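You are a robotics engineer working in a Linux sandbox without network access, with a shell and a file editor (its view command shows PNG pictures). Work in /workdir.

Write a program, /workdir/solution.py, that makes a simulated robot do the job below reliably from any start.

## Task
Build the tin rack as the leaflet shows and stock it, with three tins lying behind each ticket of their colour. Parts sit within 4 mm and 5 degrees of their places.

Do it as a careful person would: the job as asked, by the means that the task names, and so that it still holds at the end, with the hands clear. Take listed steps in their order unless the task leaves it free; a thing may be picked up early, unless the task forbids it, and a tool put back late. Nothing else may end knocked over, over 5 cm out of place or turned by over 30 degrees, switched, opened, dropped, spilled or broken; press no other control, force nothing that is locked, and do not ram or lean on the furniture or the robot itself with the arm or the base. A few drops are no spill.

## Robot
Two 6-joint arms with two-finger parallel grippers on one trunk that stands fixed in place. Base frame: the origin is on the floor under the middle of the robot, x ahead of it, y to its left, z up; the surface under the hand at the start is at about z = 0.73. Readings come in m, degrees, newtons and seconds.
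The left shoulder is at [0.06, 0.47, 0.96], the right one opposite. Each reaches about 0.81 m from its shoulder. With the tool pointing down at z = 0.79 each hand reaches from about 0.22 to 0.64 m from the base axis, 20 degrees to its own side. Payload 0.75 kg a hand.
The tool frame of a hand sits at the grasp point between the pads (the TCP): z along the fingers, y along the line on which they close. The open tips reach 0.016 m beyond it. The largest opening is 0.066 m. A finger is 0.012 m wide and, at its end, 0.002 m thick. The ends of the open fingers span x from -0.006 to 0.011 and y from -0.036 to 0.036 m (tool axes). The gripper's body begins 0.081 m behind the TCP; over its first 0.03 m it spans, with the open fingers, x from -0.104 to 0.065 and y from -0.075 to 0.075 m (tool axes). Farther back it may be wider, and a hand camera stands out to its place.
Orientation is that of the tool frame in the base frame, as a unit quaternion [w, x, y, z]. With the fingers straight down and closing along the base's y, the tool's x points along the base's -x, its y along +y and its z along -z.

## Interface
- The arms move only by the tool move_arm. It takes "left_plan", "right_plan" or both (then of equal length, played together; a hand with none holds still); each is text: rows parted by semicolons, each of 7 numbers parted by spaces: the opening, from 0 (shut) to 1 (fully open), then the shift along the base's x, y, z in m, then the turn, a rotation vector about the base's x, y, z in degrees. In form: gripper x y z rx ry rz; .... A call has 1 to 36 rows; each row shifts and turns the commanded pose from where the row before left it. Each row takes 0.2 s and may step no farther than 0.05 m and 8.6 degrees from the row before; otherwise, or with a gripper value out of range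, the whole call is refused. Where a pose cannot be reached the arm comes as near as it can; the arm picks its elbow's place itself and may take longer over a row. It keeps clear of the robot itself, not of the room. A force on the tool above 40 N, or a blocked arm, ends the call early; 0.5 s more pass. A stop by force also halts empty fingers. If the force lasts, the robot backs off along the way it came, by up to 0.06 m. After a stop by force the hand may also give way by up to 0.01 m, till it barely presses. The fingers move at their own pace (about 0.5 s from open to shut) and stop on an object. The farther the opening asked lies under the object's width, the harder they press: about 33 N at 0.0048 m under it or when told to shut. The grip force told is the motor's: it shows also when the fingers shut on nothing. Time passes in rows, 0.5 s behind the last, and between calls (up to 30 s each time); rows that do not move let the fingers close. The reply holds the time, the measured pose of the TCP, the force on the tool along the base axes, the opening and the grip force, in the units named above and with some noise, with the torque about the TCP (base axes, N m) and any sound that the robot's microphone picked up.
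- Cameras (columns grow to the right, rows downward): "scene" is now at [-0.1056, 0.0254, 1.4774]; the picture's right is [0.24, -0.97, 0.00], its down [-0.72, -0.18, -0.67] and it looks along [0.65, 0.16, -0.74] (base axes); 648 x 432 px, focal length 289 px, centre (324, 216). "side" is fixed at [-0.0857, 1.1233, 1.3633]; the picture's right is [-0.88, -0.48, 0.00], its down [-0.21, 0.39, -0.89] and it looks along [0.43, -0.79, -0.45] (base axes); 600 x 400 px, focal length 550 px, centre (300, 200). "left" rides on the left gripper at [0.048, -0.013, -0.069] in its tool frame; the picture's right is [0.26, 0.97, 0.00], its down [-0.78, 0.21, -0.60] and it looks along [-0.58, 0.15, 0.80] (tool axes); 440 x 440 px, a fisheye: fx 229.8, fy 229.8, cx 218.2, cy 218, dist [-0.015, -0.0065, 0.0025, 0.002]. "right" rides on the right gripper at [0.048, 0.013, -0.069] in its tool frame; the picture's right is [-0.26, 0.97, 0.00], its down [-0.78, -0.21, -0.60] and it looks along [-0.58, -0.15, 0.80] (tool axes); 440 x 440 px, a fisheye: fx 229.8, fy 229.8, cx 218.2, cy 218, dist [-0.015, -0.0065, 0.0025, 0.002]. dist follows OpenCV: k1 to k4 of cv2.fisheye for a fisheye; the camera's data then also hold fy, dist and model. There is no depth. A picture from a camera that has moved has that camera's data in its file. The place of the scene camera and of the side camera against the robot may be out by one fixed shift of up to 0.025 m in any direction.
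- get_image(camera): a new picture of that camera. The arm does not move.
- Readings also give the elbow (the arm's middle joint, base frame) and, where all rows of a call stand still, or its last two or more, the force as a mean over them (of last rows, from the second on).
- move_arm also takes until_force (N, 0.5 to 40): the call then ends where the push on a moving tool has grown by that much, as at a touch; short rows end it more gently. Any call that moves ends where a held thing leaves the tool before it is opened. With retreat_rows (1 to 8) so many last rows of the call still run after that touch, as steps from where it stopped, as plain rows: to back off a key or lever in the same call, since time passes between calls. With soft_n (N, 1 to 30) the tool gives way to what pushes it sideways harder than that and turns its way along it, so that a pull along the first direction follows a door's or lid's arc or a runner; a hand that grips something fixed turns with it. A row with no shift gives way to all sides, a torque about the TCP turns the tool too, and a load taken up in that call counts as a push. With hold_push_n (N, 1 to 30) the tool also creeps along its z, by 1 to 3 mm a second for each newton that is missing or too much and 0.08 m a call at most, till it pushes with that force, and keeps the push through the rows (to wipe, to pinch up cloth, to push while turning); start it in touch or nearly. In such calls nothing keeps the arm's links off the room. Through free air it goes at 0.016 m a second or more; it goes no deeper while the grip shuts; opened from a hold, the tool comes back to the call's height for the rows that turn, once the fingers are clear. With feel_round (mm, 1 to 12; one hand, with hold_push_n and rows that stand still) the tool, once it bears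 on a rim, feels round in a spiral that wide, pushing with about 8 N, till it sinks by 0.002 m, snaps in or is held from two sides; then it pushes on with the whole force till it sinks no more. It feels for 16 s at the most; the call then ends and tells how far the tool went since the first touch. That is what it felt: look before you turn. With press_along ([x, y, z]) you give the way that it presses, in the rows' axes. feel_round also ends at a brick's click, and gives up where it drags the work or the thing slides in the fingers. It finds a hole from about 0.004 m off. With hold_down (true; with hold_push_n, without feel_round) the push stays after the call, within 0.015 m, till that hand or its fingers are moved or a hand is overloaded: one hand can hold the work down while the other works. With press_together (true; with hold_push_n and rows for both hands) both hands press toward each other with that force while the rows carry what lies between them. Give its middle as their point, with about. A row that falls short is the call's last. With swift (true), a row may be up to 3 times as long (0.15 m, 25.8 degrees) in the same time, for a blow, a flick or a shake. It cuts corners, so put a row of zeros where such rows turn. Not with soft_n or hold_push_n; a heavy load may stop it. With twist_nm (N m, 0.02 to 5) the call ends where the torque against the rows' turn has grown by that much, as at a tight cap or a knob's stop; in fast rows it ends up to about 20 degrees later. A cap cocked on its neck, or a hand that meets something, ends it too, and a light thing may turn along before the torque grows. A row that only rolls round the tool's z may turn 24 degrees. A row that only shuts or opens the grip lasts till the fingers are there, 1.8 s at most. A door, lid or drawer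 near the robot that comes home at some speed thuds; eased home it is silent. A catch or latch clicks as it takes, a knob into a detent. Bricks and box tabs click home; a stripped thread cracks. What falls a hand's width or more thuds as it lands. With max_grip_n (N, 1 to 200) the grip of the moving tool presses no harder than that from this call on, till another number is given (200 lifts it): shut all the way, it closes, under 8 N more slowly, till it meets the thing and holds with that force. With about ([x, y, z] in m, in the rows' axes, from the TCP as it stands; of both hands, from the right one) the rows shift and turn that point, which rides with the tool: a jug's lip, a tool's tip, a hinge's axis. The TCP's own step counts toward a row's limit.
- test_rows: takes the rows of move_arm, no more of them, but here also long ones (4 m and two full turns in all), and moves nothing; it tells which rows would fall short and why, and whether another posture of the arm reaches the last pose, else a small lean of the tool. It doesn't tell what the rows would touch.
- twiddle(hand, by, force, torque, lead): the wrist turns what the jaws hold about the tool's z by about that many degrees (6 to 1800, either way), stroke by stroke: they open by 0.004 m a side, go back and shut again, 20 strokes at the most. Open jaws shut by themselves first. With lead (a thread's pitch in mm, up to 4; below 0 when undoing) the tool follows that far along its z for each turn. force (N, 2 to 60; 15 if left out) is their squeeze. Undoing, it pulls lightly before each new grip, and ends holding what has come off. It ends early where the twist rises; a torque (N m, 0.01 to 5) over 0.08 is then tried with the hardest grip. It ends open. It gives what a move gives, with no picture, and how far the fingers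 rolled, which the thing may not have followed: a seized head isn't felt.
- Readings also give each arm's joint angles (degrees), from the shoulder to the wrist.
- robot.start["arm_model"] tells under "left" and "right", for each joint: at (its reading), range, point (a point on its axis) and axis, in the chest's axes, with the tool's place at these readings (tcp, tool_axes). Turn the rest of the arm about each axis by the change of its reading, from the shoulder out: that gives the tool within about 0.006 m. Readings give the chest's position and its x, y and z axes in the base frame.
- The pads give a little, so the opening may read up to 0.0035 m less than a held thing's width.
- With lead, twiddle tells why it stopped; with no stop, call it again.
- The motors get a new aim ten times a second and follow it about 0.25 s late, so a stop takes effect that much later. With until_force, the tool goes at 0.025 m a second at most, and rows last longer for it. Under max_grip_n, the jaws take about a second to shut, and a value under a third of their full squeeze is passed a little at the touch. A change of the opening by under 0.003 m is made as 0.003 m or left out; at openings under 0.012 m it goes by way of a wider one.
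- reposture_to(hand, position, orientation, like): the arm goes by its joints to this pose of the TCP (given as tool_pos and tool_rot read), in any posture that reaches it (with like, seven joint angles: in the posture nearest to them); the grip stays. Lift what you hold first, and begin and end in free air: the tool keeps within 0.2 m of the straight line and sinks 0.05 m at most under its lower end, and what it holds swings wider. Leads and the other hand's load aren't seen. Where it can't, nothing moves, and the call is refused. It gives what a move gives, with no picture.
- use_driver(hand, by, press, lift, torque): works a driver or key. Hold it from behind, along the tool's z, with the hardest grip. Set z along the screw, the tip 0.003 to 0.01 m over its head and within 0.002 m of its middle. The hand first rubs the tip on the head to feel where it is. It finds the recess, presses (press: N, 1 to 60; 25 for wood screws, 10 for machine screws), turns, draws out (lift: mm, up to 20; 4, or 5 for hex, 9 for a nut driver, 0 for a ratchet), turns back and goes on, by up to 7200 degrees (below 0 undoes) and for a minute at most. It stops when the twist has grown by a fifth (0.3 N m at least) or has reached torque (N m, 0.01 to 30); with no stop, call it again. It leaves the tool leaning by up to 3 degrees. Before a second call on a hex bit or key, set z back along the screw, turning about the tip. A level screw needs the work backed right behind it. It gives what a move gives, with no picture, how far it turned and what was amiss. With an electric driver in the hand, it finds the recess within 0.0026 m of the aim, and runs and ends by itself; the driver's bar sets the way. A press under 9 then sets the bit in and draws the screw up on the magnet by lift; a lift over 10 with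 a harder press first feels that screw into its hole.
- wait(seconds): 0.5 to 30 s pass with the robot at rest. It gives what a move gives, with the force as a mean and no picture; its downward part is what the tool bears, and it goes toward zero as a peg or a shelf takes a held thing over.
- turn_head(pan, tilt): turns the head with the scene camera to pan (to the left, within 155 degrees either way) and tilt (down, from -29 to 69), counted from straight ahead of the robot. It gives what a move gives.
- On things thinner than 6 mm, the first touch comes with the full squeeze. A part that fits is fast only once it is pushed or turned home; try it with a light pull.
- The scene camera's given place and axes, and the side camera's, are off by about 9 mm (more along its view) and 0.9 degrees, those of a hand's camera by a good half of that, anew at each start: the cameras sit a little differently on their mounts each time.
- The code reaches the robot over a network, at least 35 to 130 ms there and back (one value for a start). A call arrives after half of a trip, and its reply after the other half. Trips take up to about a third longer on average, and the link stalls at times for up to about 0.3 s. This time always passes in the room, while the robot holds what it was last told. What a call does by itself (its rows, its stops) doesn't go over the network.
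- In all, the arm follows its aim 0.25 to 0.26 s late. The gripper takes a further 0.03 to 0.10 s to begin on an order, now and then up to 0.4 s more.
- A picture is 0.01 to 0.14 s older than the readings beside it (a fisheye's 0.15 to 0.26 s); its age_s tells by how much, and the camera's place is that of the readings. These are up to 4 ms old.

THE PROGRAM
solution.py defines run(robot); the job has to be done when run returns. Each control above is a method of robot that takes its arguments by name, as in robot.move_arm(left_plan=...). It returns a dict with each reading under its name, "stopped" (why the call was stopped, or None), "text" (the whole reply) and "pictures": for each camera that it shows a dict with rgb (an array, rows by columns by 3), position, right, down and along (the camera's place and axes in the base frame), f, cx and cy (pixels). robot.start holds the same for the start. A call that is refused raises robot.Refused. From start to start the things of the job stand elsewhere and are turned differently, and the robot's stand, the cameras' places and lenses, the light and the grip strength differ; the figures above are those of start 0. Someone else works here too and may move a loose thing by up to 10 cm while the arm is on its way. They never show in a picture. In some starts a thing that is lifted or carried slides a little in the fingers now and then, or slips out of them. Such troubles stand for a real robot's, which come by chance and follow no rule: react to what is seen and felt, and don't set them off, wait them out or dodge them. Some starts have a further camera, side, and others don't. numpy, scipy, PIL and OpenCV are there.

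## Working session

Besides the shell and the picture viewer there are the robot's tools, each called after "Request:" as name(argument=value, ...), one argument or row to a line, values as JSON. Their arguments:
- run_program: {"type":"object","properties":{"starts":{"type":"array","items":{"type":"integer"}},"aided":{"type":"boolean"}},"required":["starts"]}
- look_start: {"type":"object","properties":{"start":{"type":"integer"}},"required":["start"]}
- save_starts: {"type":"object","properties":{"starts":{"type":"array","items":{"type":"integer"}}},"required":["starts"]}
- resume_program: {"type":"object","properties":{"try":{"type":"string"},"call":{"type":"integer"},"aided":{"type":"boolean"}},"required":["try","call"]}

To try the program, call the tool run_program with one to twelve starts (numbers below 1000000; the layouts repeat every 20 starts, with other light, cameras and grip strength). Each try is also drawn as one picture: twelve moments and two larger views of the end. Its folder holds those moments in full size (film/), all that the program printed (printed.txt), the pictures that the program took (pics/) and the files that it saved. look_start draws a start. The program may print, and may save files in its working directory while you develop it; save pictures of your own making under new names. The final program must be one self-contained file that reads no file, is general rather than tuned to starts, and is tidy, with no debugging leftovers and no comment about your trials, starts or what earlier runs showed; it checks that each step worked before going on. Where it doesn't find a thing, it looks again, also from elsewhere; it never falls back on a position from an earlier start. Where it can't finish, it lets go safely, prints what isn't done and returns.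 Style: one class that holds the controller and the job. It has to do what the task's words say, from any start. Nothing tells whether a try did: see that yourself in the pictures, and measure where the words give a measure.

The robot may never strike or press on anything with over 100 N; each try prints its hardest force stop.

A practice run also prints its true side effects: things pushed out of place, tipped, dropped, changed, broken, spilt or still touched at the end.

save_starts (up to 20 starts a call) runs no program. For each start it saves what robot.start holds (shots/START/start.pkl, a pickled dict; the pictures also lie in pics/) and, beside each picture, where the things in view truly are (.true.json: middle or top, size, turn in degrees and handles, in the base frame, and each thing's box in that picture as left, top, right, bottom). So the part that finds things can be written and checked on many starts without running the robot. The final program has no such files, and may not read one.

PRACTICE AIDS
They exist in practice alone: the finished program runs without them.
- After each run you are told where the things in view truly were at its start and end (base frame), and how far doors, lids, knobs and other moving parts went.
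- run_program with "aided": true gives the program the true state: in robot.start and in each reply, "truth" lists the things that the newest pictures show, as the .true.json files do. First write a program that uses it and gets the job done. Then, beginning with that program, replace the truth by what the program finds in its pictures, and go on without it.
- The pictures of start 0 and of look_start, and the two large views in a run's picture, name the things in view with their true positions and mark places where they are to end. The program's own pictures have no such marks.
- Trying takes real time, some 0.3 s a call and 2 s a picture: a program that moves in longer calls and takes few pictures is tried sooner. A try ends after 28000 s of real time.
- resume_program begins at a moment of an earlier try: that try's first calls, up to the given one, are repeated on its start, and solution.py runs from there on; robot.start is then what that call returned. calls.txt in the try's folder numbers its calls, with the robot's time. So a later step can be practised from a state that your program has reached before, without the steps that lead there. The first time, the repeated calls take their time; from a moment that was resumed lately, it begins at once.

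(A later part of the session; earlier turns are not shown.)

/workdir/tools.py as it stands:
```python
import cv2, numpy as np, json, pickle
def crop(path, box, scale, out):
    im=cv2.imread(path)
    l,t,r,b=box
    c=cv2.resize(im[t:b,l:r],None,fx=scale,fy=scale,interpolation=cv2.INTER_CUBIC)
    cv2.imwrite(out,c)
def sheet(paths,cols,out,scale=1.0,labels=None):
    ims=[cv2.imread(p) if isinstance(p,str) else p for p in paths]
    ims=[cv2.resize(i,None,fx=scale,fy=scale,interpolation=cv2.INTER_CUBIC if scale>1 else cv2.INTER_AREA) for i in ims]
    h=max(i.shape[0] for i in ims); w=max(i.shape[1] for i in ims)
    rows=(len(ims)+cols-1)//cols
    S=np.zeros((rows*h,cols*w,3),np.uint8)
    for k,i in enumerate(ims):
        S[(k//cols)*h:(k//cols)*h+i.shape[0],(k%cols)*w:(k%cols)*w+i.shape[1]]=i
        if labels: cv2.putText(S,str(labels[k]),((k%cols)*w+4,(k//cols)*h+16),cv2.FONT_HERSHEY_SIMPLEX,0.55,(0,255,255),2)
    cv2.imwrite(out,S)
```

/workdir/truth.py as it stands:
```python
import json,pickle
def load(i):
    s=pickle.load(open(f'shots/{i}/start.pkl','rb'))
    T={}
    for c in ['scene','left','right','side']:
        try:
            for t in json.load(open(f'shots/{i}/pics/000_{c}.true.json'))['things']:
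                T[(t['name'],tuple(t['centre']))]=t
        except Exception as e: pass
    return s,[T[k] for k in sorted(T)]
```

View /workdir/v/a.png

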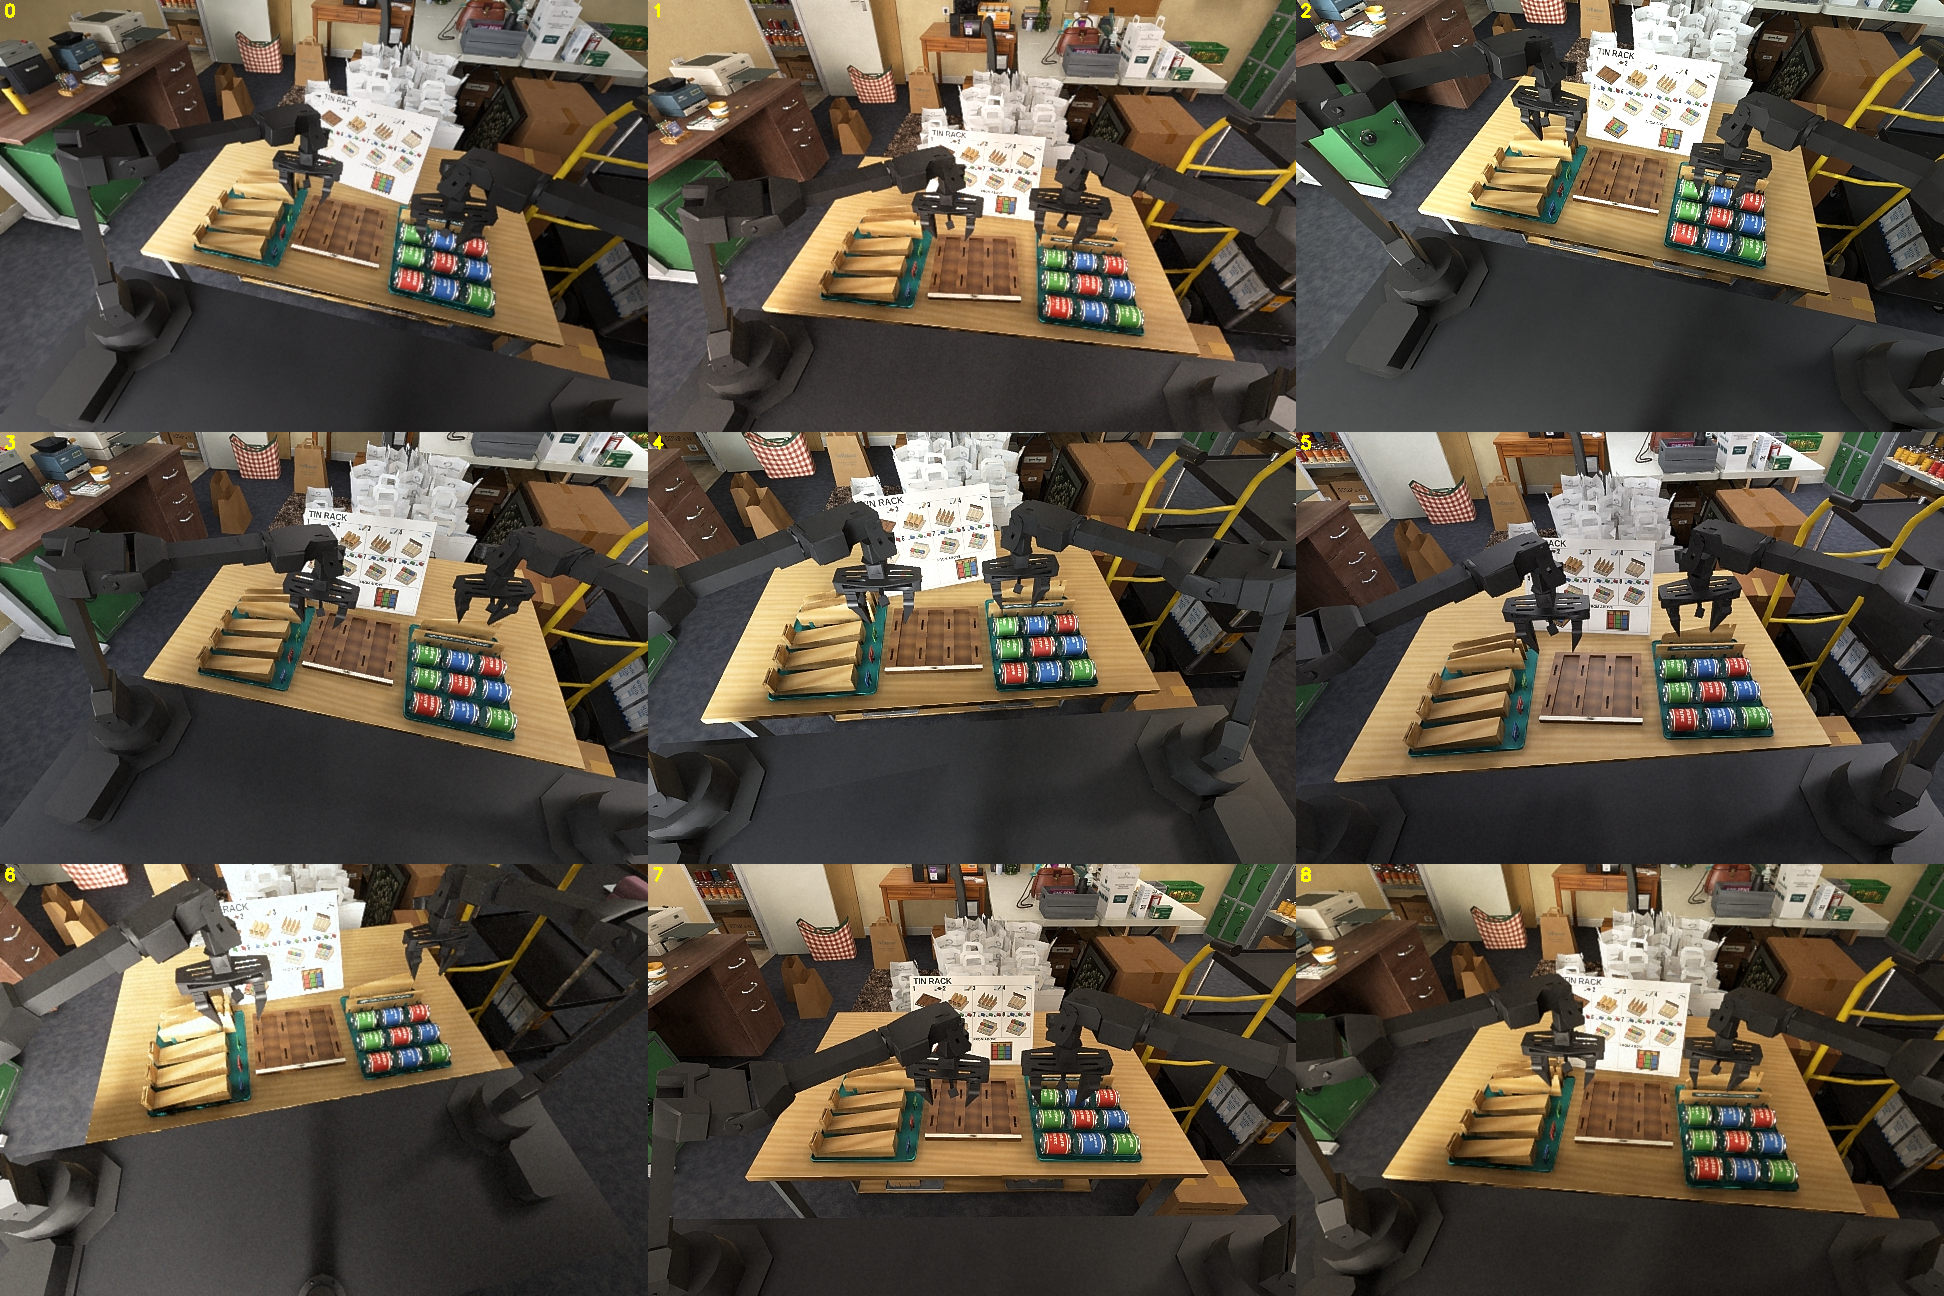

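View /workdir/v/b.png

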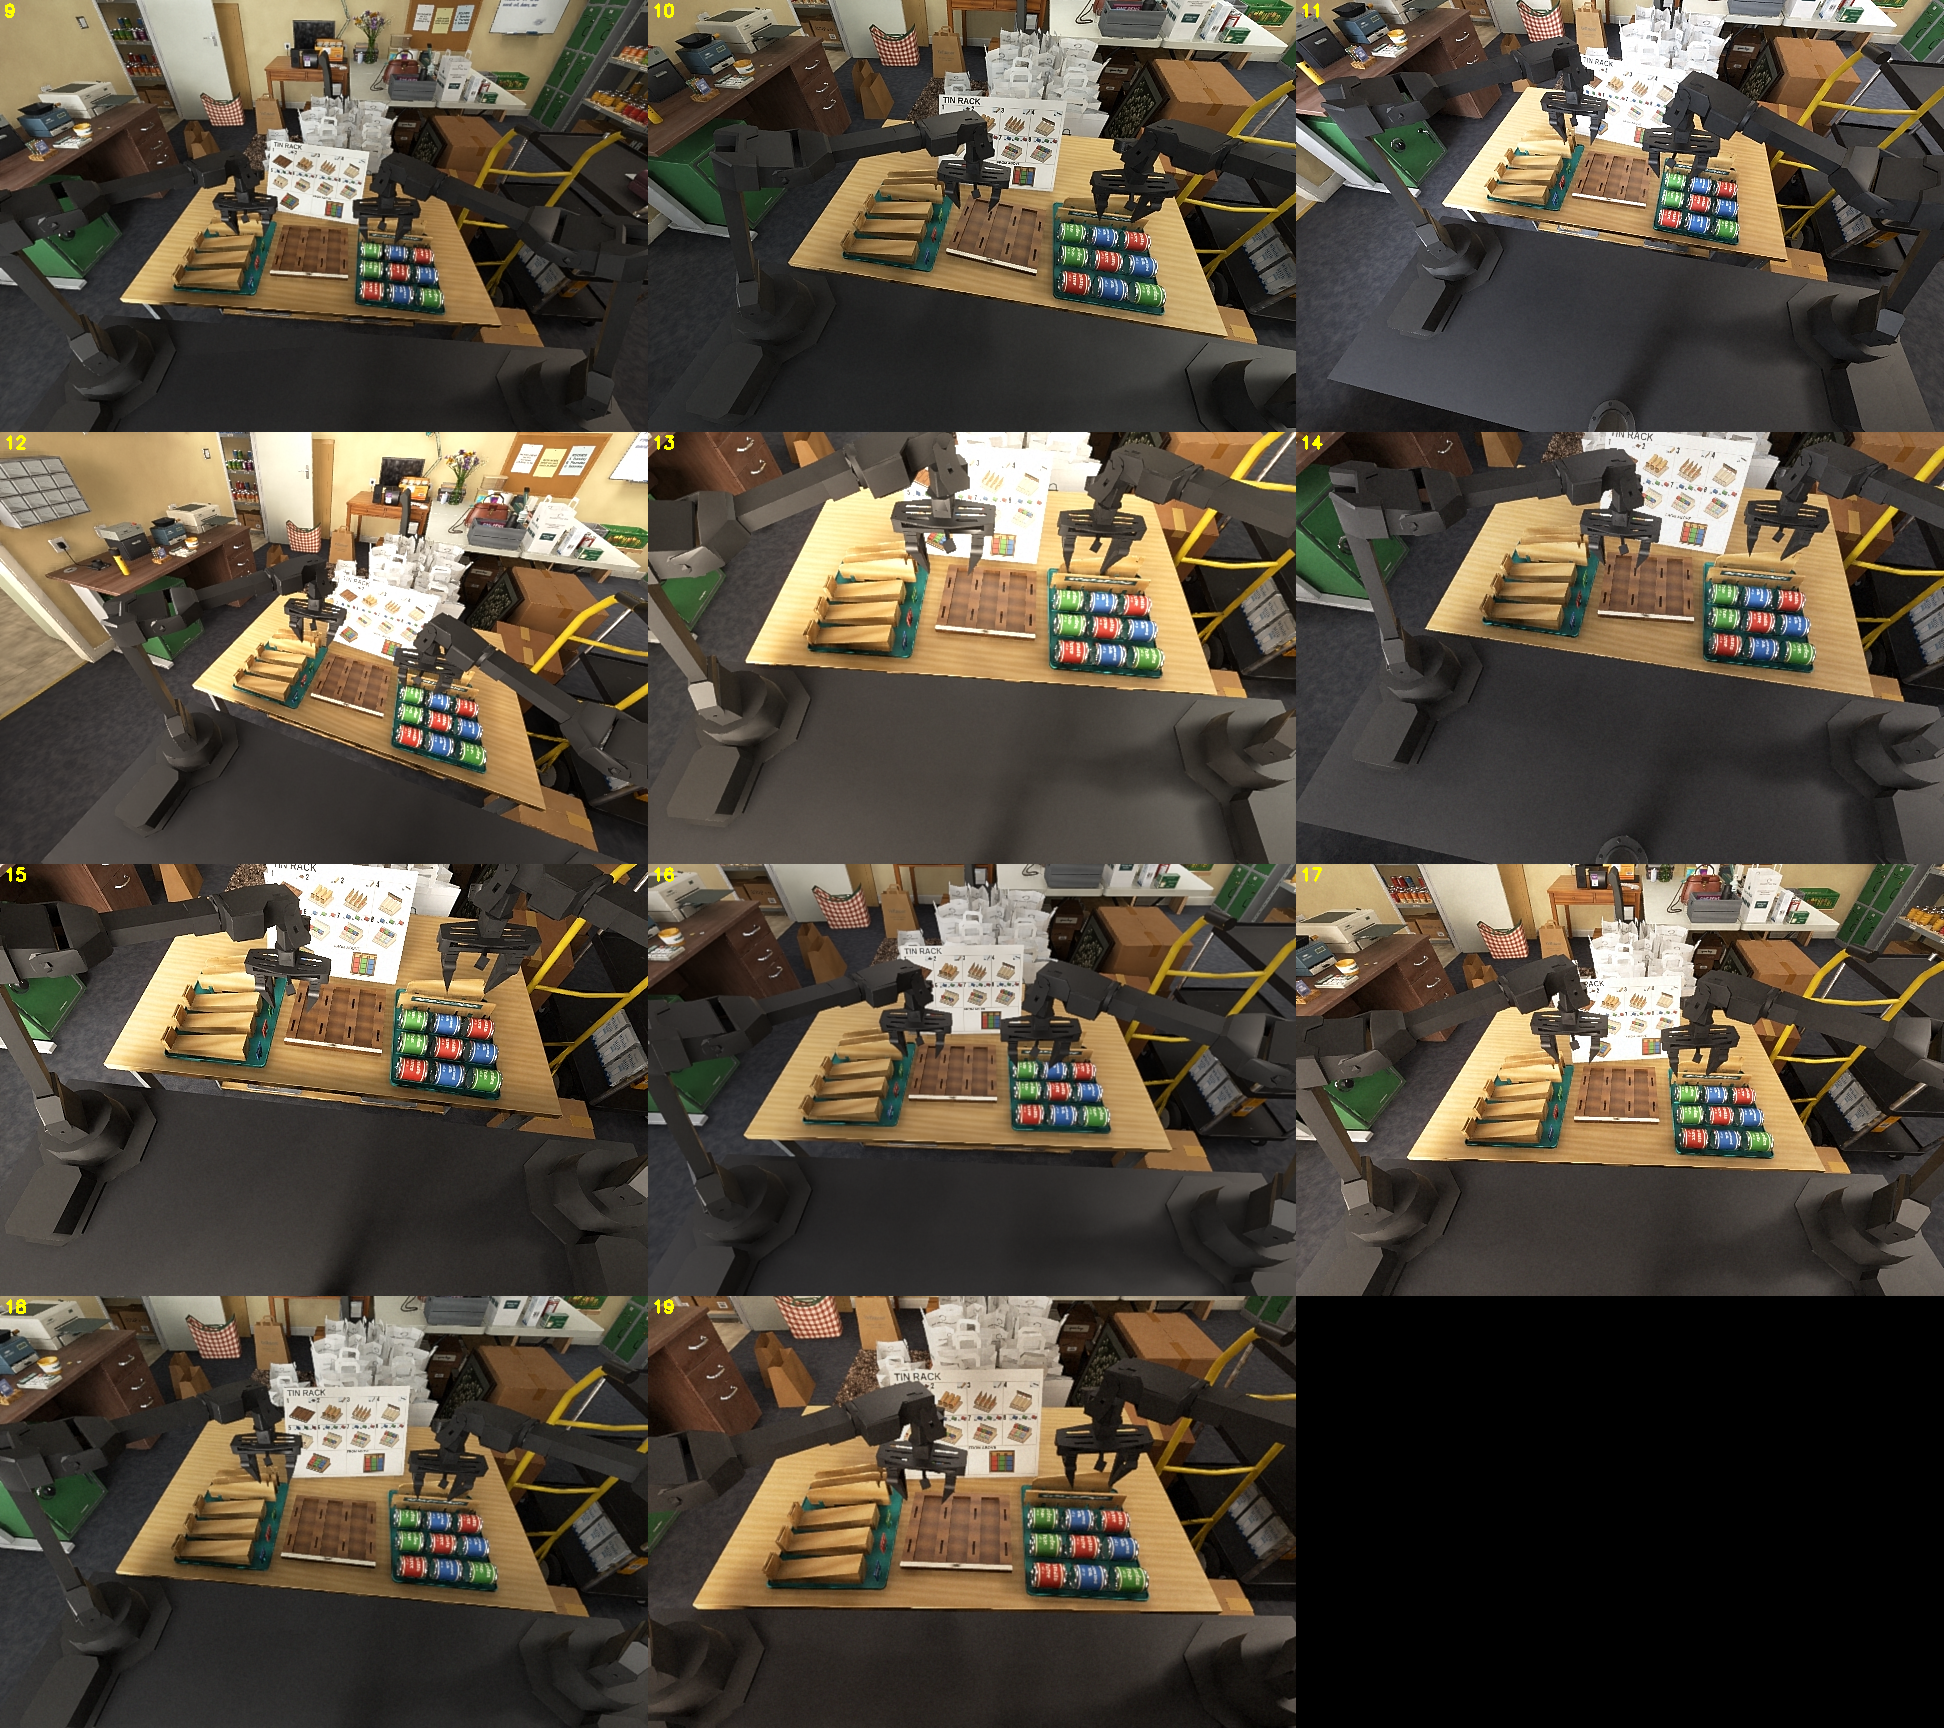

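```bash
cd /workdir
cat > lib0.py <<'EOF'
import numpy as np, pickle, time
from scipy.spatial.transform import Rotation as Rot
DOWN=np.diag([-1.,1.,-1.])
def q2R(q): return Rot.from_quat([q[1],q[2],q[3],q[0]]).as_matrix()
def rz(d): return Rot.from_euler('z',d,degrees=True).as_matrix()
def ry(d): return Rot.from_euler('y',d,degrees=True).as_matrix()
def rx(d): return Rot.from_euler('x',d,degrees=True).as_matrix()
class C:
    def __init__(s,robot):
        s.r=robot; s.last=robot.start; s.log=[]
        s.cmd={h:(np.array(s.last[h+'_tool_pos']),q2R(s.last[h+'_tool_rot'])) for h in('left','right')}
        s.g={'left':1.,'right':1.}
    def pose(s,h): return np.array(s.last[h+'_tool_pos']),q2R(s.last[h+'_tool_rot'])
    def goto(s,h,p,R,g=None,step=0.04,hold=1,**kw):
        p0,R0=s.cmd[h]
        if g is not None: s.g[h]=g
        d=np.array(p)-p0; w=Rot.from_matrix(R@R0.T).as_rotvec(degrees=True)
        n=int(max(1,np.ceil(np.linalg.norm(d)/step),np.ceil(np.linalg.norm(w)/8)))
        rows=[[s.g[h],*(d/n),*(w/n)]]*n+[[s.g[h],0,0,0,0,0,0]]*hold
        s.last=s.r.move_arm(**{h+'_plan':';'.join(' '.join('%.6f'%v for v in r) for r in rows)},**kw)
        s.cmd[h]=(np.array(p,float),R)
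        pm,Rm=s.pose(h)
        print(h,'goto',np.round(p,4),'err',np.round((pm-p)*1000,1),np.round(Rot.from_matrix(Rm@R.T).as_rotvec(degrees=True),2),'F',s.last[h+'_contact_force'],'stop',s.last['stopped'],list(s.last['pictures']),'t',s.last['t'])
        return s.last
    def snap(s,cam,tag):
        r=s.r.get_image(camera=cam)
        s.log.append(dict(tag=tag,cam=cam,pic=r['pictures'][cam],state={k:v for k,v in s.last.items() if k not in('pictures','text')},reply={k:v for k,v in r.items() if k!='pictures'}))
        return r
    def save(s): pickle.dump(s.log,open('log.pkl','wb'))
EOF
cat lib0.py > solution.py; cat >> solution.py <<'EOF'
def run(robot):
    c=C(robot)
    r=c.goto('right',[0.35,-0.35,1.05],DOWN)
    print(r['text'])
    r=c.snap('scene','a'); print(r['text'], r.keys())
    for y in (0.2,0.1,0.0):
        c.goto('left',[0.62,y,0.99],ry(-25)@DOWN); c.snap('left','leaf')
    for y in (0.0,0.1,0.2):
        c.goto('left',[0.62,y,0.90],ry(-25)@DOWN); c.snap('left','leaf')
    c.goto('left',[0.5,0.1,0.95],DOWN); c.snap('left','base')
    c.goto('left',[0.45,0.1,0.85],DOWN); c.snap('left','base')
    c.goto('left',[0.50,0.1,0.85],ry(30)@DOWN); c.snap('left','base')
    c.goto('left',[0.55,0.1,0.80],ry(30)@DOWN); c.snap('left','base')
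    c.goto('left',[0.40,0.1,0.80],ry(30)@DOWN); c.snap('left','base')
    c.goto('left',[0.45,0.25,0.95],DOWN); c.snap('left','tray')
    c.goto('left',[0.45,0.42,0.90],DOWN); c.snap('left','tray')
    c.goto('left',[0.55,0.42,0.90],DOWN); c.snap('left','tray')
    c.goto('left',[0.30,0.42,0.86],DOWN); c.snap('left','tray')
    c.goto('left',[0.45,0.42,0.90],rz(90)@DOWN); c.snap('left','tray')
    c.goto('left',[0.45,0.5,0.85],rz(90)@DOWN); c.snap('left','tray')
    c.goto('left',[0.45,0.42,0.95],DOWN)
    c.goto('left',[0.45,0.42,0.90],rz(-90)@DOWN); c.snap('left','tray')
    c.goto('left',[0.45,0.52,0.85],rz(-90)@DOWN); c.snap('left','tray')
    c.goto('left',[0.35,0.52,1.05],DOWN)
    c.goto('right',[0.45,-0.21,0.92],DOWN); c.snap('right','tray')
    c.goto('right',[0.55,-0.21,0.88],DOWN); c.snap('right','tray')
    c.goto('right',[0.62,-0.21,0.9],ry(30)@DOWN); c.snap('right','tray')
    c.goto('right',[0.35,-0.5,1.05],DOWN)
    c.snap('scene','a'); c.snap('side','a')
    c.save()
EOF
```

```text
(no output)
```

Request:
run_program(
  starts=[0],
  aided=true,
)

```text
start 0: the program ran to its end; ended at 51 s after 51 calls; force stops 0; side effects: none; picture: runs/002_start0/film.png
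truly, at the start (base frame, m): tin rack base middle [0.511, 0.097, 0.738], turned -92.0 degrees; ramp middle [0.36, 0.417, 0.763], turned 180.0 degrees; tomato ticket middle [0.438, 0.277, 0.752], turned 0.0 degrees; small tomato puree tin middle [0.437, -0.211, 0.761], turned -92.0 degrees; small tomato puree tin middle [0.356, -0.118, 0.761], turned -92.0 degrees; small tomato puree tin middle [0.518, -0.304, 0.761], turned -92.0 degrees; ramp middle [0.438, 0.417, 0.763], turned 180.0 degrees; peas ticket middle [0.516, 0.277, 0.752], turned 0.0 degrees; small garden pea tin middle [0.35, -0.298, 0.761], turned -92.0 degrees; small garden pea tin middle [0.524, -0.124, 0.761], turned -92.0 degrees; small garden pea tin middle [0.44, -0.121, 0.761], turned -92.0 degrees; ramp middle [0.516, 0.417, 0.763], turned 180.0 degrees; milk ticket middle [0.36, 0.277, 0.752], turned 0.0 degrees; small milk tin middle [0.521, -0.214, 0.761], turned -92.0 degrees; small milk tin middle [0.434, -0.301, 0.761], turned -92.0 degrees; small milk tin middle [0.353, -0.208, 0.761], turned -92.0 degrees
truly, at the end (base frame, m): tin rack base middle [0.511, 0.097, 0.738], turned -92.0 degrees; ramp middle [0.36, 0.417, 0.763], turned 180.0 degrees; tomato ticket middle [0.438, 0.277, 0.752], turned 0.0 degrees; small tomato puree tin middle [0.437, -0.211, 0.761], turned -92.0 degrees; small tomato puree tin middle [0.356, -0.118, 0.761], turned -92.0 degrees; small tomato puree tin middle [0.518, -0.304, 0.761], turned -92.0 degrees; ramp middle [0.438, 0.417, 0.763], turned 180.0 degrees; peas ticket middle [0.516, 0.277, 0.752], turned 0.0 degrees; small garden pea tin middle [0.35, -0.298, 0.761], turned -92.0 degrees; small garden pea tin middle [0.524, -0.124, 0.761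], turned -92.0 degrees; small garden pea tin middle [0.44, -0.121, 0.761], turned -92.0 degrees; ramp middle [0.516, 0.417, 0.763], turned 180.0 degrees; milk ticket middle [0.36, 0.277, 0.752], turned 0.0 degrees; small milk tin middle [0.521, -0.214, 0.761], turned -92.0 degrees; small milk tin middle [0.434, -0.301, 0.761], turned -92.0 degrees; small milk tin middle [0.353, -0.208, 0.761], turned -92.0 degrees
 -0.61] F [-1.1, 1.5, 1.8] stop None [] t 6.3
left goto [0.62 0.   0.9 ] err [ -2.4 159.3 -17.3] [ 0.48  1.1  -0.6 ] F [12.8, -8.8, -0.1] stop None [] t 7.8
left goto [0.62 0.1  0.9 ] err [ -5.3 158.9 -14.6] [0.   1.23 0.  ] F [10.1, -5.1, -2.5] stop None [] t 9.3
left goto [0.62 0.2  0.9 ] err [ -4.8 158.6 -12.9] [-0.34  1.35 -0.07] F [10.0, -2.7, -1.2] stop None [] t 10.8
left goto [0.5  0.1  0.95] err [ -4.3 158.8 -12.7] [ 0.34  1.26 -0.34] F [0.9, -0.5, -4.0] stop None [] t 12.7
left goto [0.45 0.1  0.85] err [ -4.2 159.5  -5.5] [0.   0.46 0.  ] F [7.4, -3.4, -1.7] stop None [] t 14.1
left goto [0.5  0.1  0.85] err [ -4.1 158.    0. ] [-0.27  0.13  0.31] F [-13.1, 6.0, 0.2] stop None [] t 15.8
left goto [0.55 0.1  0.8 ] err [-25.  156.5  29. ] [-0.63 -0.34  0.29] F [-18.2, 6.4, 5.0] stop None [] t 16.9
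left goto [0.4 0.1 0.8] err [-26.3 160.7  18.1] [0.01 0.6  0.47] F [6.9, -3.8, -3.5] stop None [] t 18.7
left goto [0.45 0.25 0.95] err [-24.6 155.5  23.1] [-0.69  0.46  0.34] F [7.6, -1.4, 1.3] stop None [] t 20.8
left goto [0.45 0.42 0.9 ] err [-28.5 154.9  24.1] [-1.26  0.23  0.46] F [-5.6, -2.7, 0.2] stop None [] t 22.8
left goto [0.55 0.42 0.9 ] err [-28.1 157.7  21.2] [-1.26  0.11  0.  ] F [-8.3, -1.9, -1.4] stop None [] t 24.2
left goto [0.3  0.42 0.86] err [-23.7 154.2  26.4] [-1.26 -0.23  0.23] F [4.4, 1.0, 0.0] stop None [] t 26.8
left goto [0.45 0.42 0.9 ] err [-28.6 155.8  23.3] [ 0.73  0.08 -0.32] F [-6.4, -0.5, -0.7] stop None [] t 30.0
left goto [0.45 0.5  0.85] err [-27.8 152.9  22.9] [0.4  0.24 0.08] F [-5.0, -3.2, -0.6] stop None [] t 31.7
left goto [0.45 0.42 0.95] err [-27.2 156.4  15.9] [-1.49  1.03  0.69] F [0.7, -0.6, -3.8] stop None [] t 35.1
left goto [0.45 0.42 0.9 ] err [-25.1 156.9  27.4] [-1.13  1.78  0.81] F [0.4, 0.9, 2.0] stop None [] t 38.3
left goto [0.45 0.52 0.85] err [-28.4 152.2  22.5] [-1.7   2.35  0.49] F [-5.9, -3.2, 0.9] stop None [] t 39.8
left goto [0.35 0.52 1.05] err [-22.4 153.9  18.7] [-2.41  0.46 -0.8 ] F [0.9, 0.1, -4.0] stop None [] t 43.1
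right goto [ 0.45 -0.21  0.92] err [-3.5 -5.6  0.5] [ 0.23  0.57 -0.23] F [-7.5, -5.3, -0.8] stop None [] t 45.1
right goto [ 0.55 -0.21  0.88] err [-4.  -2.1 -1.2] [ 0.34  0.46 -0.46] F [-11.4, -5.8, -0.5] stop None [] t 46.6
right goto [ 0.62 -0.21  0.9 ] err [-54.5  -2.2 -15.8] [ 2.000e-02 -2.174e+01 -3.600e-01] F [-7.0, -3.2, 0.7] stop None [] t 47.8
right goto [ 0.35 -0.5   1.05] err [-50.1   2.1  -9.6] [  1.04 -22.15   0.  ] F [3.4, 0.0, 1.4] stop None [] t 51.2
```

```bash
cd /workdir; ls runs/002_start0 runs/002_start0/pics | head -30; head -60 runs/002_start0/printed.txt | cut -c1-300; head -20 runs/002_start0/calls.txt | cut -c1-250
```

```text
runs/002_start0:
calls.txt
film
film.png
log.pkl
pics
printed.txt
solution.py

runs/002_start0/pics:
000_left.json
000_left.png
000_right.json
000_right.png
000_scene.json
000_scene.png
000_side.json
000_side.png
002_scene.json
002_scene.png
004_left.json
004_left.png
006_left.json
006_left.png
008_left.json
008_left.png
011_left.json
011_left.png
013_left.json
013_left.png
right goto [ 0.35 -0.35  1.05] err [0.8 2.  0.4] [ 0.46  0.34 -0.11] F [5.7, 3.2, 2.5] stop None [] t 2.0
t: 2.0
left_tool_pos: [0.3797, 0.1714, 0.9928]
left_tool_rot: [-0.01, 0.003, 1.0, 0.007]
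left_contact_force: [-2.8, 2.5, -1.4]
left_ft_torque: [-0.01, -0.11, 0.03]
left_finger_gap: 0.0659
left_finger_force: 0.0
left_joint angles: [42.9, 17.0, 0.0, 80.1, 0.2, 84.3, 42.6]
left_elbow: [0.166, 0.3709, 1.23]
right_tool_pos: [0.3508, -0.348, 1.0504]
right_tool_rot: [-0.003, 0.001, 1.0, 0.004]
right_contact_force: [5.7, 3.2, 2.5]
right_ft_torque: [-0.04, -0.08, -0.06]
right_finger_gap: 0.0659
right_finger_force: 0.0
right_joint angles: [22.4, -8.1, 0.0, 101.1, 0.5, 87.3, 22.5]
right_elbow: [0.0751, -0.4641, 1.2649]
right joints allow a turn about the tool's z of: [150.0, -190.0]
chest position: [-0.0, 0.0001, 0.9601]
chest axes: [[1.0, 0.0, 0.0], [0.0, 1.0, 0.0], [0.0, 0.0, 1.0]]
head pan, tilt: [14.1, 47.7]
taken dict_keys(['stopped', 'text', 'taken', 'truth', 'pictures'])
left goto [0.62 0.2  0.99] err [ 0.   0.1 -4.6] [-0.31  0.76 -0.19] F [-12.6, 6.6, -3.1] stop None [] t 4.3
left goto [0.62 0.1  0.99] err [-0.6 57.7 -5. ] [ 0.04  0.51 -0.7 ] F [-6.1, 3.4, -0.1] stop None [] t 5.4
left goto [0.62 0.   0.99] err [ -0.3 158.   -4.3] [-0.1   0.29 -0.61] F [-1.1, 1.5, 1.8] stop None [] t 6.3
left goto [0.62 0.   0.9 ] err [ -2.4 159.3 -17.3] [ 0.48  1.1  -0.6 ] F [12.8, -8.8, -0.1] stop None [] t 7.8
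left goto [0.62 0.1  0.9 ] err [ -5.3 158.9 -14.6] [0.   1.23 0.  ] F [10.1, -5.1, -2.5] stop None [] t 9.3
left goto [0.62 0.2  0.9 ] err [ -4.8 158.6 -12.9] [-0.34  1.35 -0.07] F [10.0, -2.7, -1.2] stop None [] t 10.8
left goto [0.5  0.1  0.95] err [ -4.3 158.8 -12.7] [ 0.34  1.26 -0.34] F [0.9, -0.5, -4.0] stop None [] t 12.7
left goto [0.45 0.1  0.85] err [ -4.2 159.5  -5.5] [0.   0.46 0.  ] F [7.4, -3.4, -1.7] stop None [] t 14.1
left goto [0.5  0.1  0.85] err [ -4.1 158.    0. ] [-0.27  0.13  0.31] F [-13.1, 6.0, 0.2] stop None [] t 15.8
left goto [0.55 0.1  0.8 ] err [-25.  156.5  29. ] [-0.63 -0.34  0.29] F [-18.2, 6.4, 5.0] stop None [] t 16.9
left goto [0.4 0.1 0.8] err [-26.3 160.7  18.1] [0.01 0.6  0.47] F [6.9, -3.8, -3.5] stop None [] t 18.7
left goto [0.45 0.25 0.95] err [-24.6 155.5  23.1] [-0.69  0.46  0.34] F [7.6, -1.4, 1.3] stop None [] t 20.8
left goto [0.45 0.42 0.9 ] err [-28.5 154.9  24.1] [-1.26  0.23  0.46] F [-5.6, -2.7, 0.2] stop None [] t 22.8
left goto [0.55 0.42 0.9 ] err [-28.1 157.7  21.2] [-1.26  0.11  0.  ] F [-8.3, -1.9, -1.4] stop None [] t 24.2
left goto [0.3  0.42 0.86] err [-23.7 154.2  26.4] [-1.26 -0.23  0.23] F [4.4, 1.0, 0.0] stop None [] t 26.8
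left goto [0.45 0.42 0.9 ] err [-28.6 155.8  23.3] [ 0.73  0.08 -0.32] F [-6.4, -0.5, -0.7] stop None [] t 30.0
left goto [0.45 0.5  0.85] err [-27.8 152.9  22.9] [0.4  0.24 0.08] F [-5.0, -3.2, -0.6] stop None [] t 31.7
left goto [0.45 0.42 0.95] err [-27.2 156.4  15.9] [-1.49  1.03  0.69] F [0.7, -0.6, -3.8] stop None [] t 35.1
left goto [0.45 0.42 0.9 ] err [-25.1 156.9  27.4] [-1.13  1.78  0.81] F [0.4, 0.9, 2.0] stop None [] t 38.3
left goto [0.45 0.52 0.85] err [-28.4 152.2  22.5] [-1.7   2.35  0.49] F [-5.9, -3.2, 0.9] stop None [] t 39.8
left goto [0.35 0.52 1.05] err [-22.4 153.9  18.7] [-2.41  0.46 -0.8 ] F [0.9, 0.1, -4.0] stop None [] t 43.1
right goto [ 0.45 -0.21  0.92] err [-3.5 -5.6  0.5] [ 0.23  0.57 -0.23] F [-7.5, -5.3, -0.8] stop None [] t 45.1
right goto [ 0.55 -0.21  0.88] err [-4.  -2.1 -1.2] [ 0.34  0.46 -0.46] F [-11.4, -5.8, -0.5] stop None [] t 46.6
right goto [ 0.62 -0.21  0.9 ] err [-54.5  -2.2 -15.8] [ 2.000e-02 -2.174e+01 -3.600e-01] F [-7.0, -3.2, 0.7] stop None [] t 47.8
right goto [ 0.35 -0.5   1.05] err [-50.1   2.1  -9.6] [  1.04 -22.15   0.  ] F [3.4, 0.0, 1.4] stop None [] t 51.2
1 2.0 s move_arm
2 2.1 s get_image
3 4.3 s move_arm
4 4.3 s get_image
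5 5.4 s move_arm
6 5.5 s get_image
7 6.3 s move_arm
8 6.4 s get_image
9 7.8 s move_arm
10 7.9 s get_image
11 9.3 s move_arm
12 9.4 s get_image
13 10.8 s move_arm
14 10.9 s get_image
15 12.7 s move_arm
16 12.7 s get_image
17 14.1 s move_arm
18 14.2 s get_image
19 15.8 s move_arm
20 15.9 s get_image
```

```bash
cd /workdir; python3 -c "
from tools import *
L=pickle.load(open('runs/002_start0/log.pkl','rb'))
ims=[cv2.rotate(cv2.cvtColor(l['pic']['rgb'],cv2.COLOR_RGB2BGR),cv2.ROTATE_180) for l in L if l['cam'] in('left','right')]
print(len(ims))
sheet(ims[:12],4,'v/a.png',1.0,list(range(12)))
sheet(ims[12:],4,'v/b.png',1.0,list(range(12,24)))
"
```

```text
22
```

View /workdir/v/a.png

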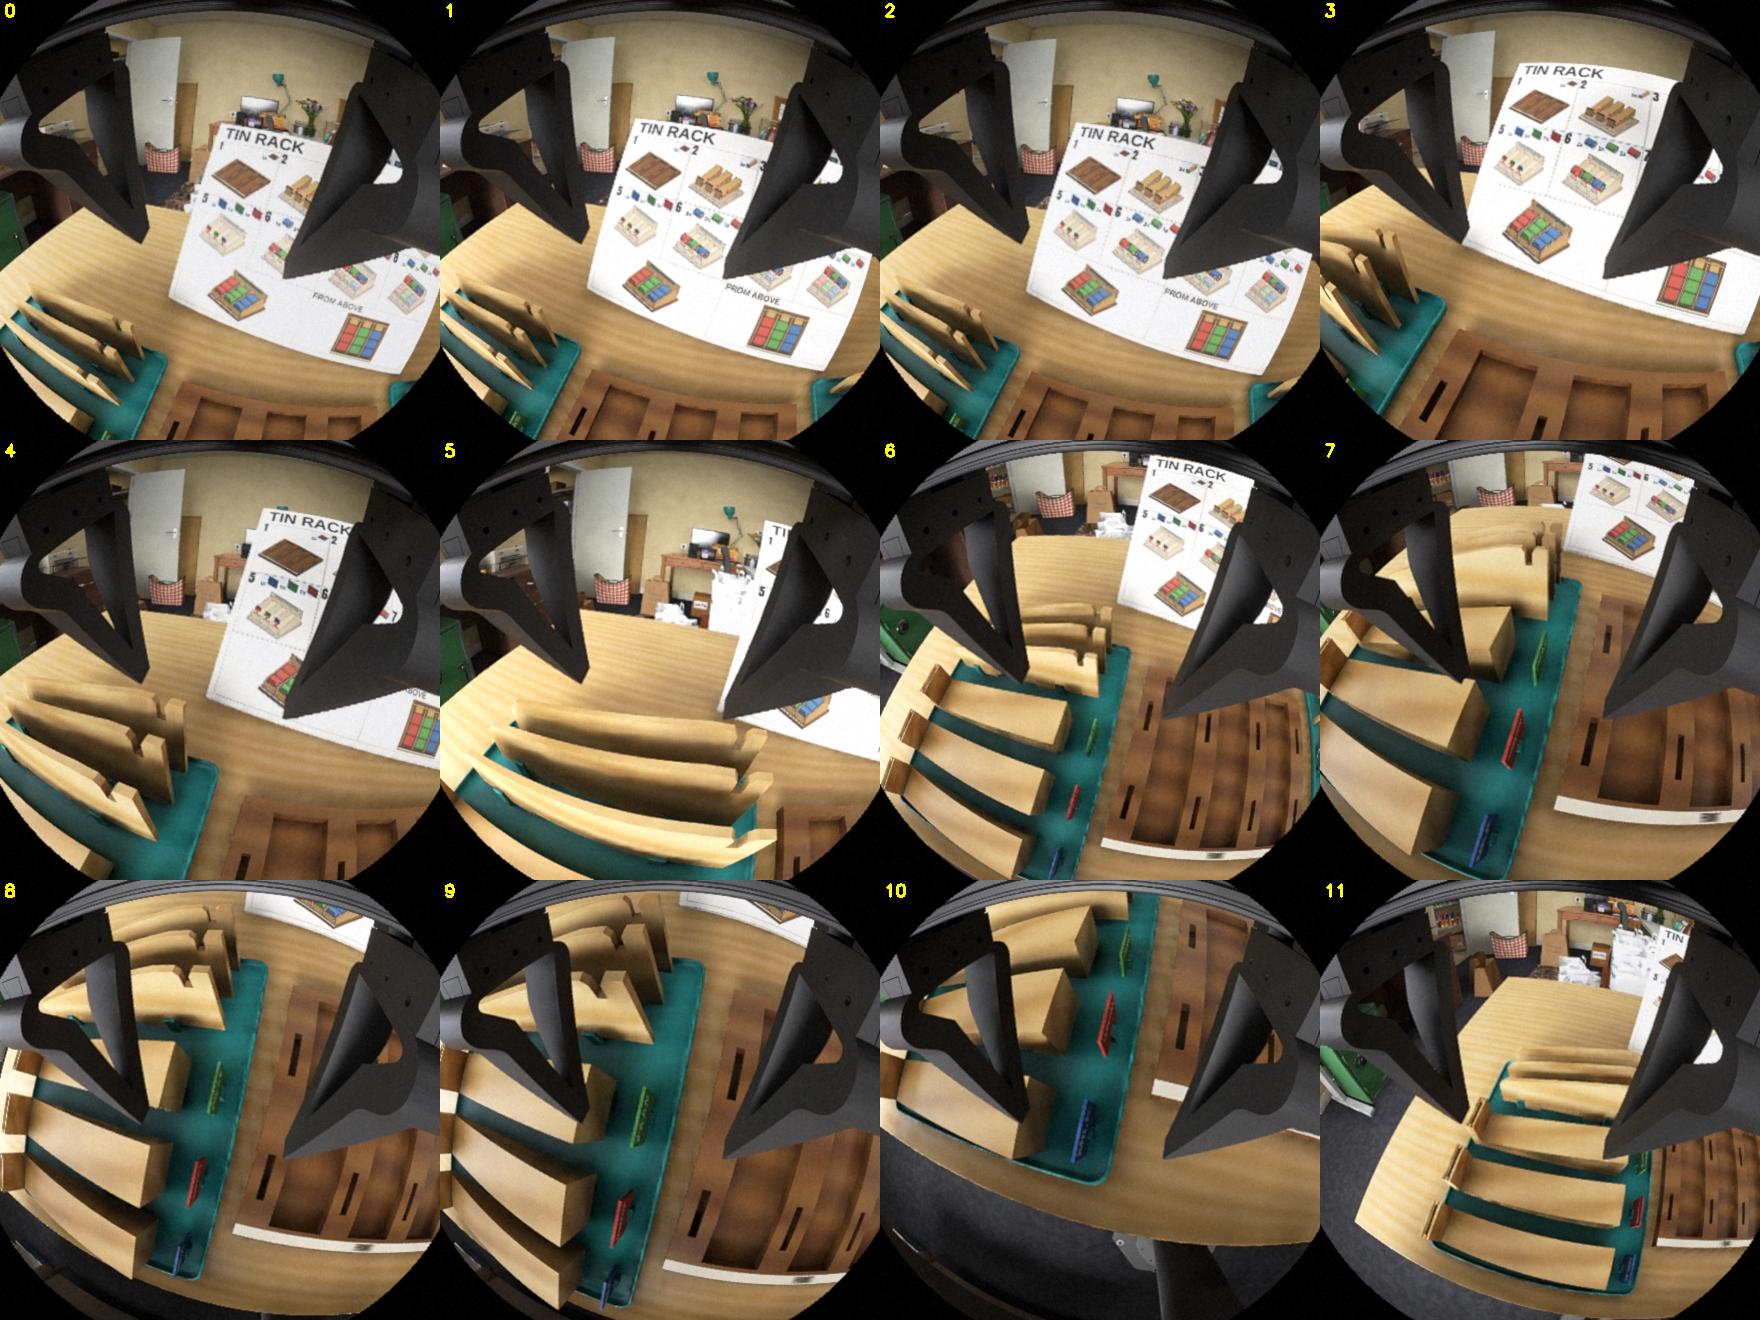

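```bash
cd /workdir; python3 -c "
from truth import *
import numpy as np
for i in (0,1,7,13):
    s,T=load(i)
    for h in ('left','right'):
        m=s['arm_model'][h]
        P=np.array(m['point']);A=np.array(m['axis'])
        print(i,h,m['at'],P[0],P[1],np.linalg.norm(P[3]-P[1]).round(4),np.linalg.norm(P[5]-P[3]).round(4),np.linalg.norm(np.array(m['tcp'])-P[5]).round(4),s['chest position'], m['range'] if i==0 else '')
    print(s['pictures']['scene']['position'],s['pictures']['scene']['f'],s['pictures']['scene']['rgb'].shape,s['pictures']['left']['f'],s['pictures']['left']['dist'],s['pictures']['left']['rgb'].shape, s['pictures']['side']['position'])
for i in range(20):
    s,T=load(i); p=s['pictures']
    print(i,p['scene']['position'],p['scene']['f'],p['left']['f'],p['left']['cx'],p['left']['cy'],p['right']['f'],p['side']['position'],p['side']['f'])
"
python3 -c "
from tools import *
L=pickle.load(open('runs/002_start0/log.pkl','rb'))
ims=[cv2.rotate(cv2.cvtColor(l['pic']['rgb'],cv2.COLOR_RGB2BGR),cv2.ROTATE_180) for l in L if l['cam'] in('left','right')]
sheet([ims[i] for i in (15,17,19,20,21,14)],3,'v/b.png',1.2)
"
```

```text
0 left [42.95, 16.98, 0.0, 80.16, 0.12, 84.03, 42.6] [ 0.06   0.47  -0.048] [0.06 0.47 0.  ] 0.3058 0.3 0.1997 [-0.0, 0.0001, 0.9601] [[-175.0, 175.0], [-104.0, 70.0], [0.0, 0.0], [2.0, 178.0], [-175.0, 175.0], [-105.0, 126.0], [-175.0, 175.0]]
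0 right [51.48, 14.76, 0.0, 84.16, 0.07, 82.3, 51.15] [ 0.06   -0.47   -0.0481] [ 0.06 -0.47  0.  ] 0.3058 0.3 0.1997 [-0.0, 0.0001, 0.9601] [[-175.0, 175.0], [-104.0, 70.0], [0.0, 0.0], [2.0, 178.0], [-175.0, 175.0], [-105.0, 126.0], [-175.0, 175.0]]
[-0.1056  0.0254  1.4774] 288.6 (432, 648, 3) 229.8 [-0.015  -0.0065  0.0025  0.002 ] (440, 440, 3) [-0.0857  1.1233  1.3633]
1 left [53.05, 22.62, 0.0, 71.02, 0.01, 87.71, 52.77] [ 0.06   0.47  -0.048] [0.06 0.47 0.  ] 0.3058 0.3 0.1998 [0.0001, -0.0001, 0.9601] 
1 right [51.13, 11.9, 0.0, 79.24, -0.06, 90.13, 50.86] [ 0.06   -0.47   -0.0481] [ 0.06 -0.47  0.  ] 0.3059 0.3 0.1997 [0.0001, -0.0001, 0.9601] 
[-0.0988  0.0128  1.4838] 282.6 (432, 648, 3) 229.8 [-0.015  -0.0065  0.0025  0.002 ] (440, 440, 3) [0.1463 0.8791 1.1357]
7 left [54.85, 30.63, 0.0, 55.86, 0.05, 94.94, 54.56] [ 0.06    0.47   -0.0481] [0.06 0.47 0.  ] 0.3059 0.3 0.1998 [0.0001, 0.0001, 0.9602] 
7 right [50.61, 9.34, 0.0, 83.98, 0.02, 87.89, 50.3] [ 0.06  -0.47  -0.048] [ 0.06 -0.47  0.  ] 0.3059 0.3 0.1997 [0.0001, 0.0001, 0.9602] 
[-9.6900e-02 -1.0000e-03  1.4855e+00] 321.0 (432, 648, 3) 229.8 [-0.015  -0.0065  0.0025  0.002 ] (440, 440, 3) [ 0.2481 -0.8791  1.0434]
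13 left [60.57, 17.84, 0.0, 64.25, 0.05, 99.24, 60.31] [ 0.06   0.47  -0.048] [0.06 0.47 0.  ] 0.3058 0.3 0.1998 [-0.0, -0.0001, 0.9598] 
13 right [42.67, 15.78, 0.0, 82.32, 0.03, 83.14, 42.33] [ 0.06   -0.47   -0.0481] [ 0.06 -0.47  0.  ] 0.3058 0.3 0.1997 [-0.0, -0.0001, 0.9598] 
[-0.1199  0.0074  1.4584] 320.3 (432, 648, 3) 229.8 [-0.015  -0.0065  0.0025  0.002 ] (440, 440, 3) [ 0.3489 -0.8714  1.1324]
0 [-0.1056  0.0254  1.4774] 288.6 229.8 218.2 218.0 229.8 [-0.0857  1.1233  1.3633] 549.5
1 [-0.0988  0.0128  1.4838] 282.6 229.8 218.2 218.0 229.8 [0.1463 0.8791 1.1357] 525.0
2 [-0.1148  0.0212  1.4655] 294.6 229.8 218.2 218.0 229.8 [-0.2394 -0.4371  1.1479] 494.7
3 [-0.1111  0.0209  1.4694] 288.7 229.8 218.2 218.0 229.8 [0.0377 0.8267 1.221 ] 521.4
4 [-0.1067 -0.0076  1.4723] 312.9 229.8 218.2 218.0 229.8 [ 0.3548 -0.8047  1.1604] 507.6
5 [-0.1007 -0.0063  1.48  ] 310.7 229.8 218.2 218.0 229.8 [ 0.069  -0.8033  1.1401] 549.0
6 [-0.1213 -0.0173  1.4584] 284.1 229.8 218.2 218.0 229.8 [ 0.0251 -1.251   1.1542] 549.5
7 [-9.6900e-02 -1.0000e-03  1.4855e+00] 321.0 229.8 218.2 218.0 229.8 [ 0.2481 -0.8791  1.0434] 549.5
8 [-0.099   0.0058  1.4825] 311.5 229.8 218.2 218.0 229.8 [ 0.0774 -0.7502  1.2522] 469.2
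9 [-0.0952  0.0067  1.4887] 256.9 229.8 218.2 218.0 229.8 [-0.2292 -0.4166  1.2759] 486.7
10 [-0.1079  0.0177  1.4724] 278.7 229.8 218.2 218.0 229.8 [ 0.0429 -1.1511  1.2236] 549.5
11 [-0.1174  0.0169  1.462 ] 248.7 229.8 218.2 218.0 229.8 [0.0735 0.9493 1.0788] 549.5
12 [-0.1032  0.0386  1.4865] 241.6 229.8 218.2 218.0 229.8 [0.0454 0.8772 1.2708] 499.5
13 [-0.1199  0.0074  1.4584] 320.3 229.8 218.2 218.0 229.8 [ 0.3489 -0.8714  1.1324] 538.5
14 [-0.1242  0.0145  1.4556] 310.7 229.8 218.2 218.0 229.8 [0.0812 0.853  1.1697] 516.4
15 [-0.1207  0.0107  1.458 ] 316.2 229.8 218.2 218.0 229.8 [ 0.2124 -0.8081  1.2082] 512.8
16 [-0.106   0.0034  1.473 ] 286.1 229.8 218.2 218.0 229.8 [ 0.318  -0.7589  1.1982] 495.5
17 [-0.1034  0.0026  1.4761] 261.7 229.8 218.2 218.0 229.8 [ 0.0414 -0.7858  1.1775] 509.8
18 [-0.1069  0.0092  1.4724] 294.7 229.8 218.2 218.0 229.8 [ 0.1568 -1.1785  1.1653] 549.5
19 [-0.1061  0.0019  1.4727] 335.7 229.8 218.2 218.0 229.8 [ 0.1446 -0.8393  1.062 ] 549.5
```

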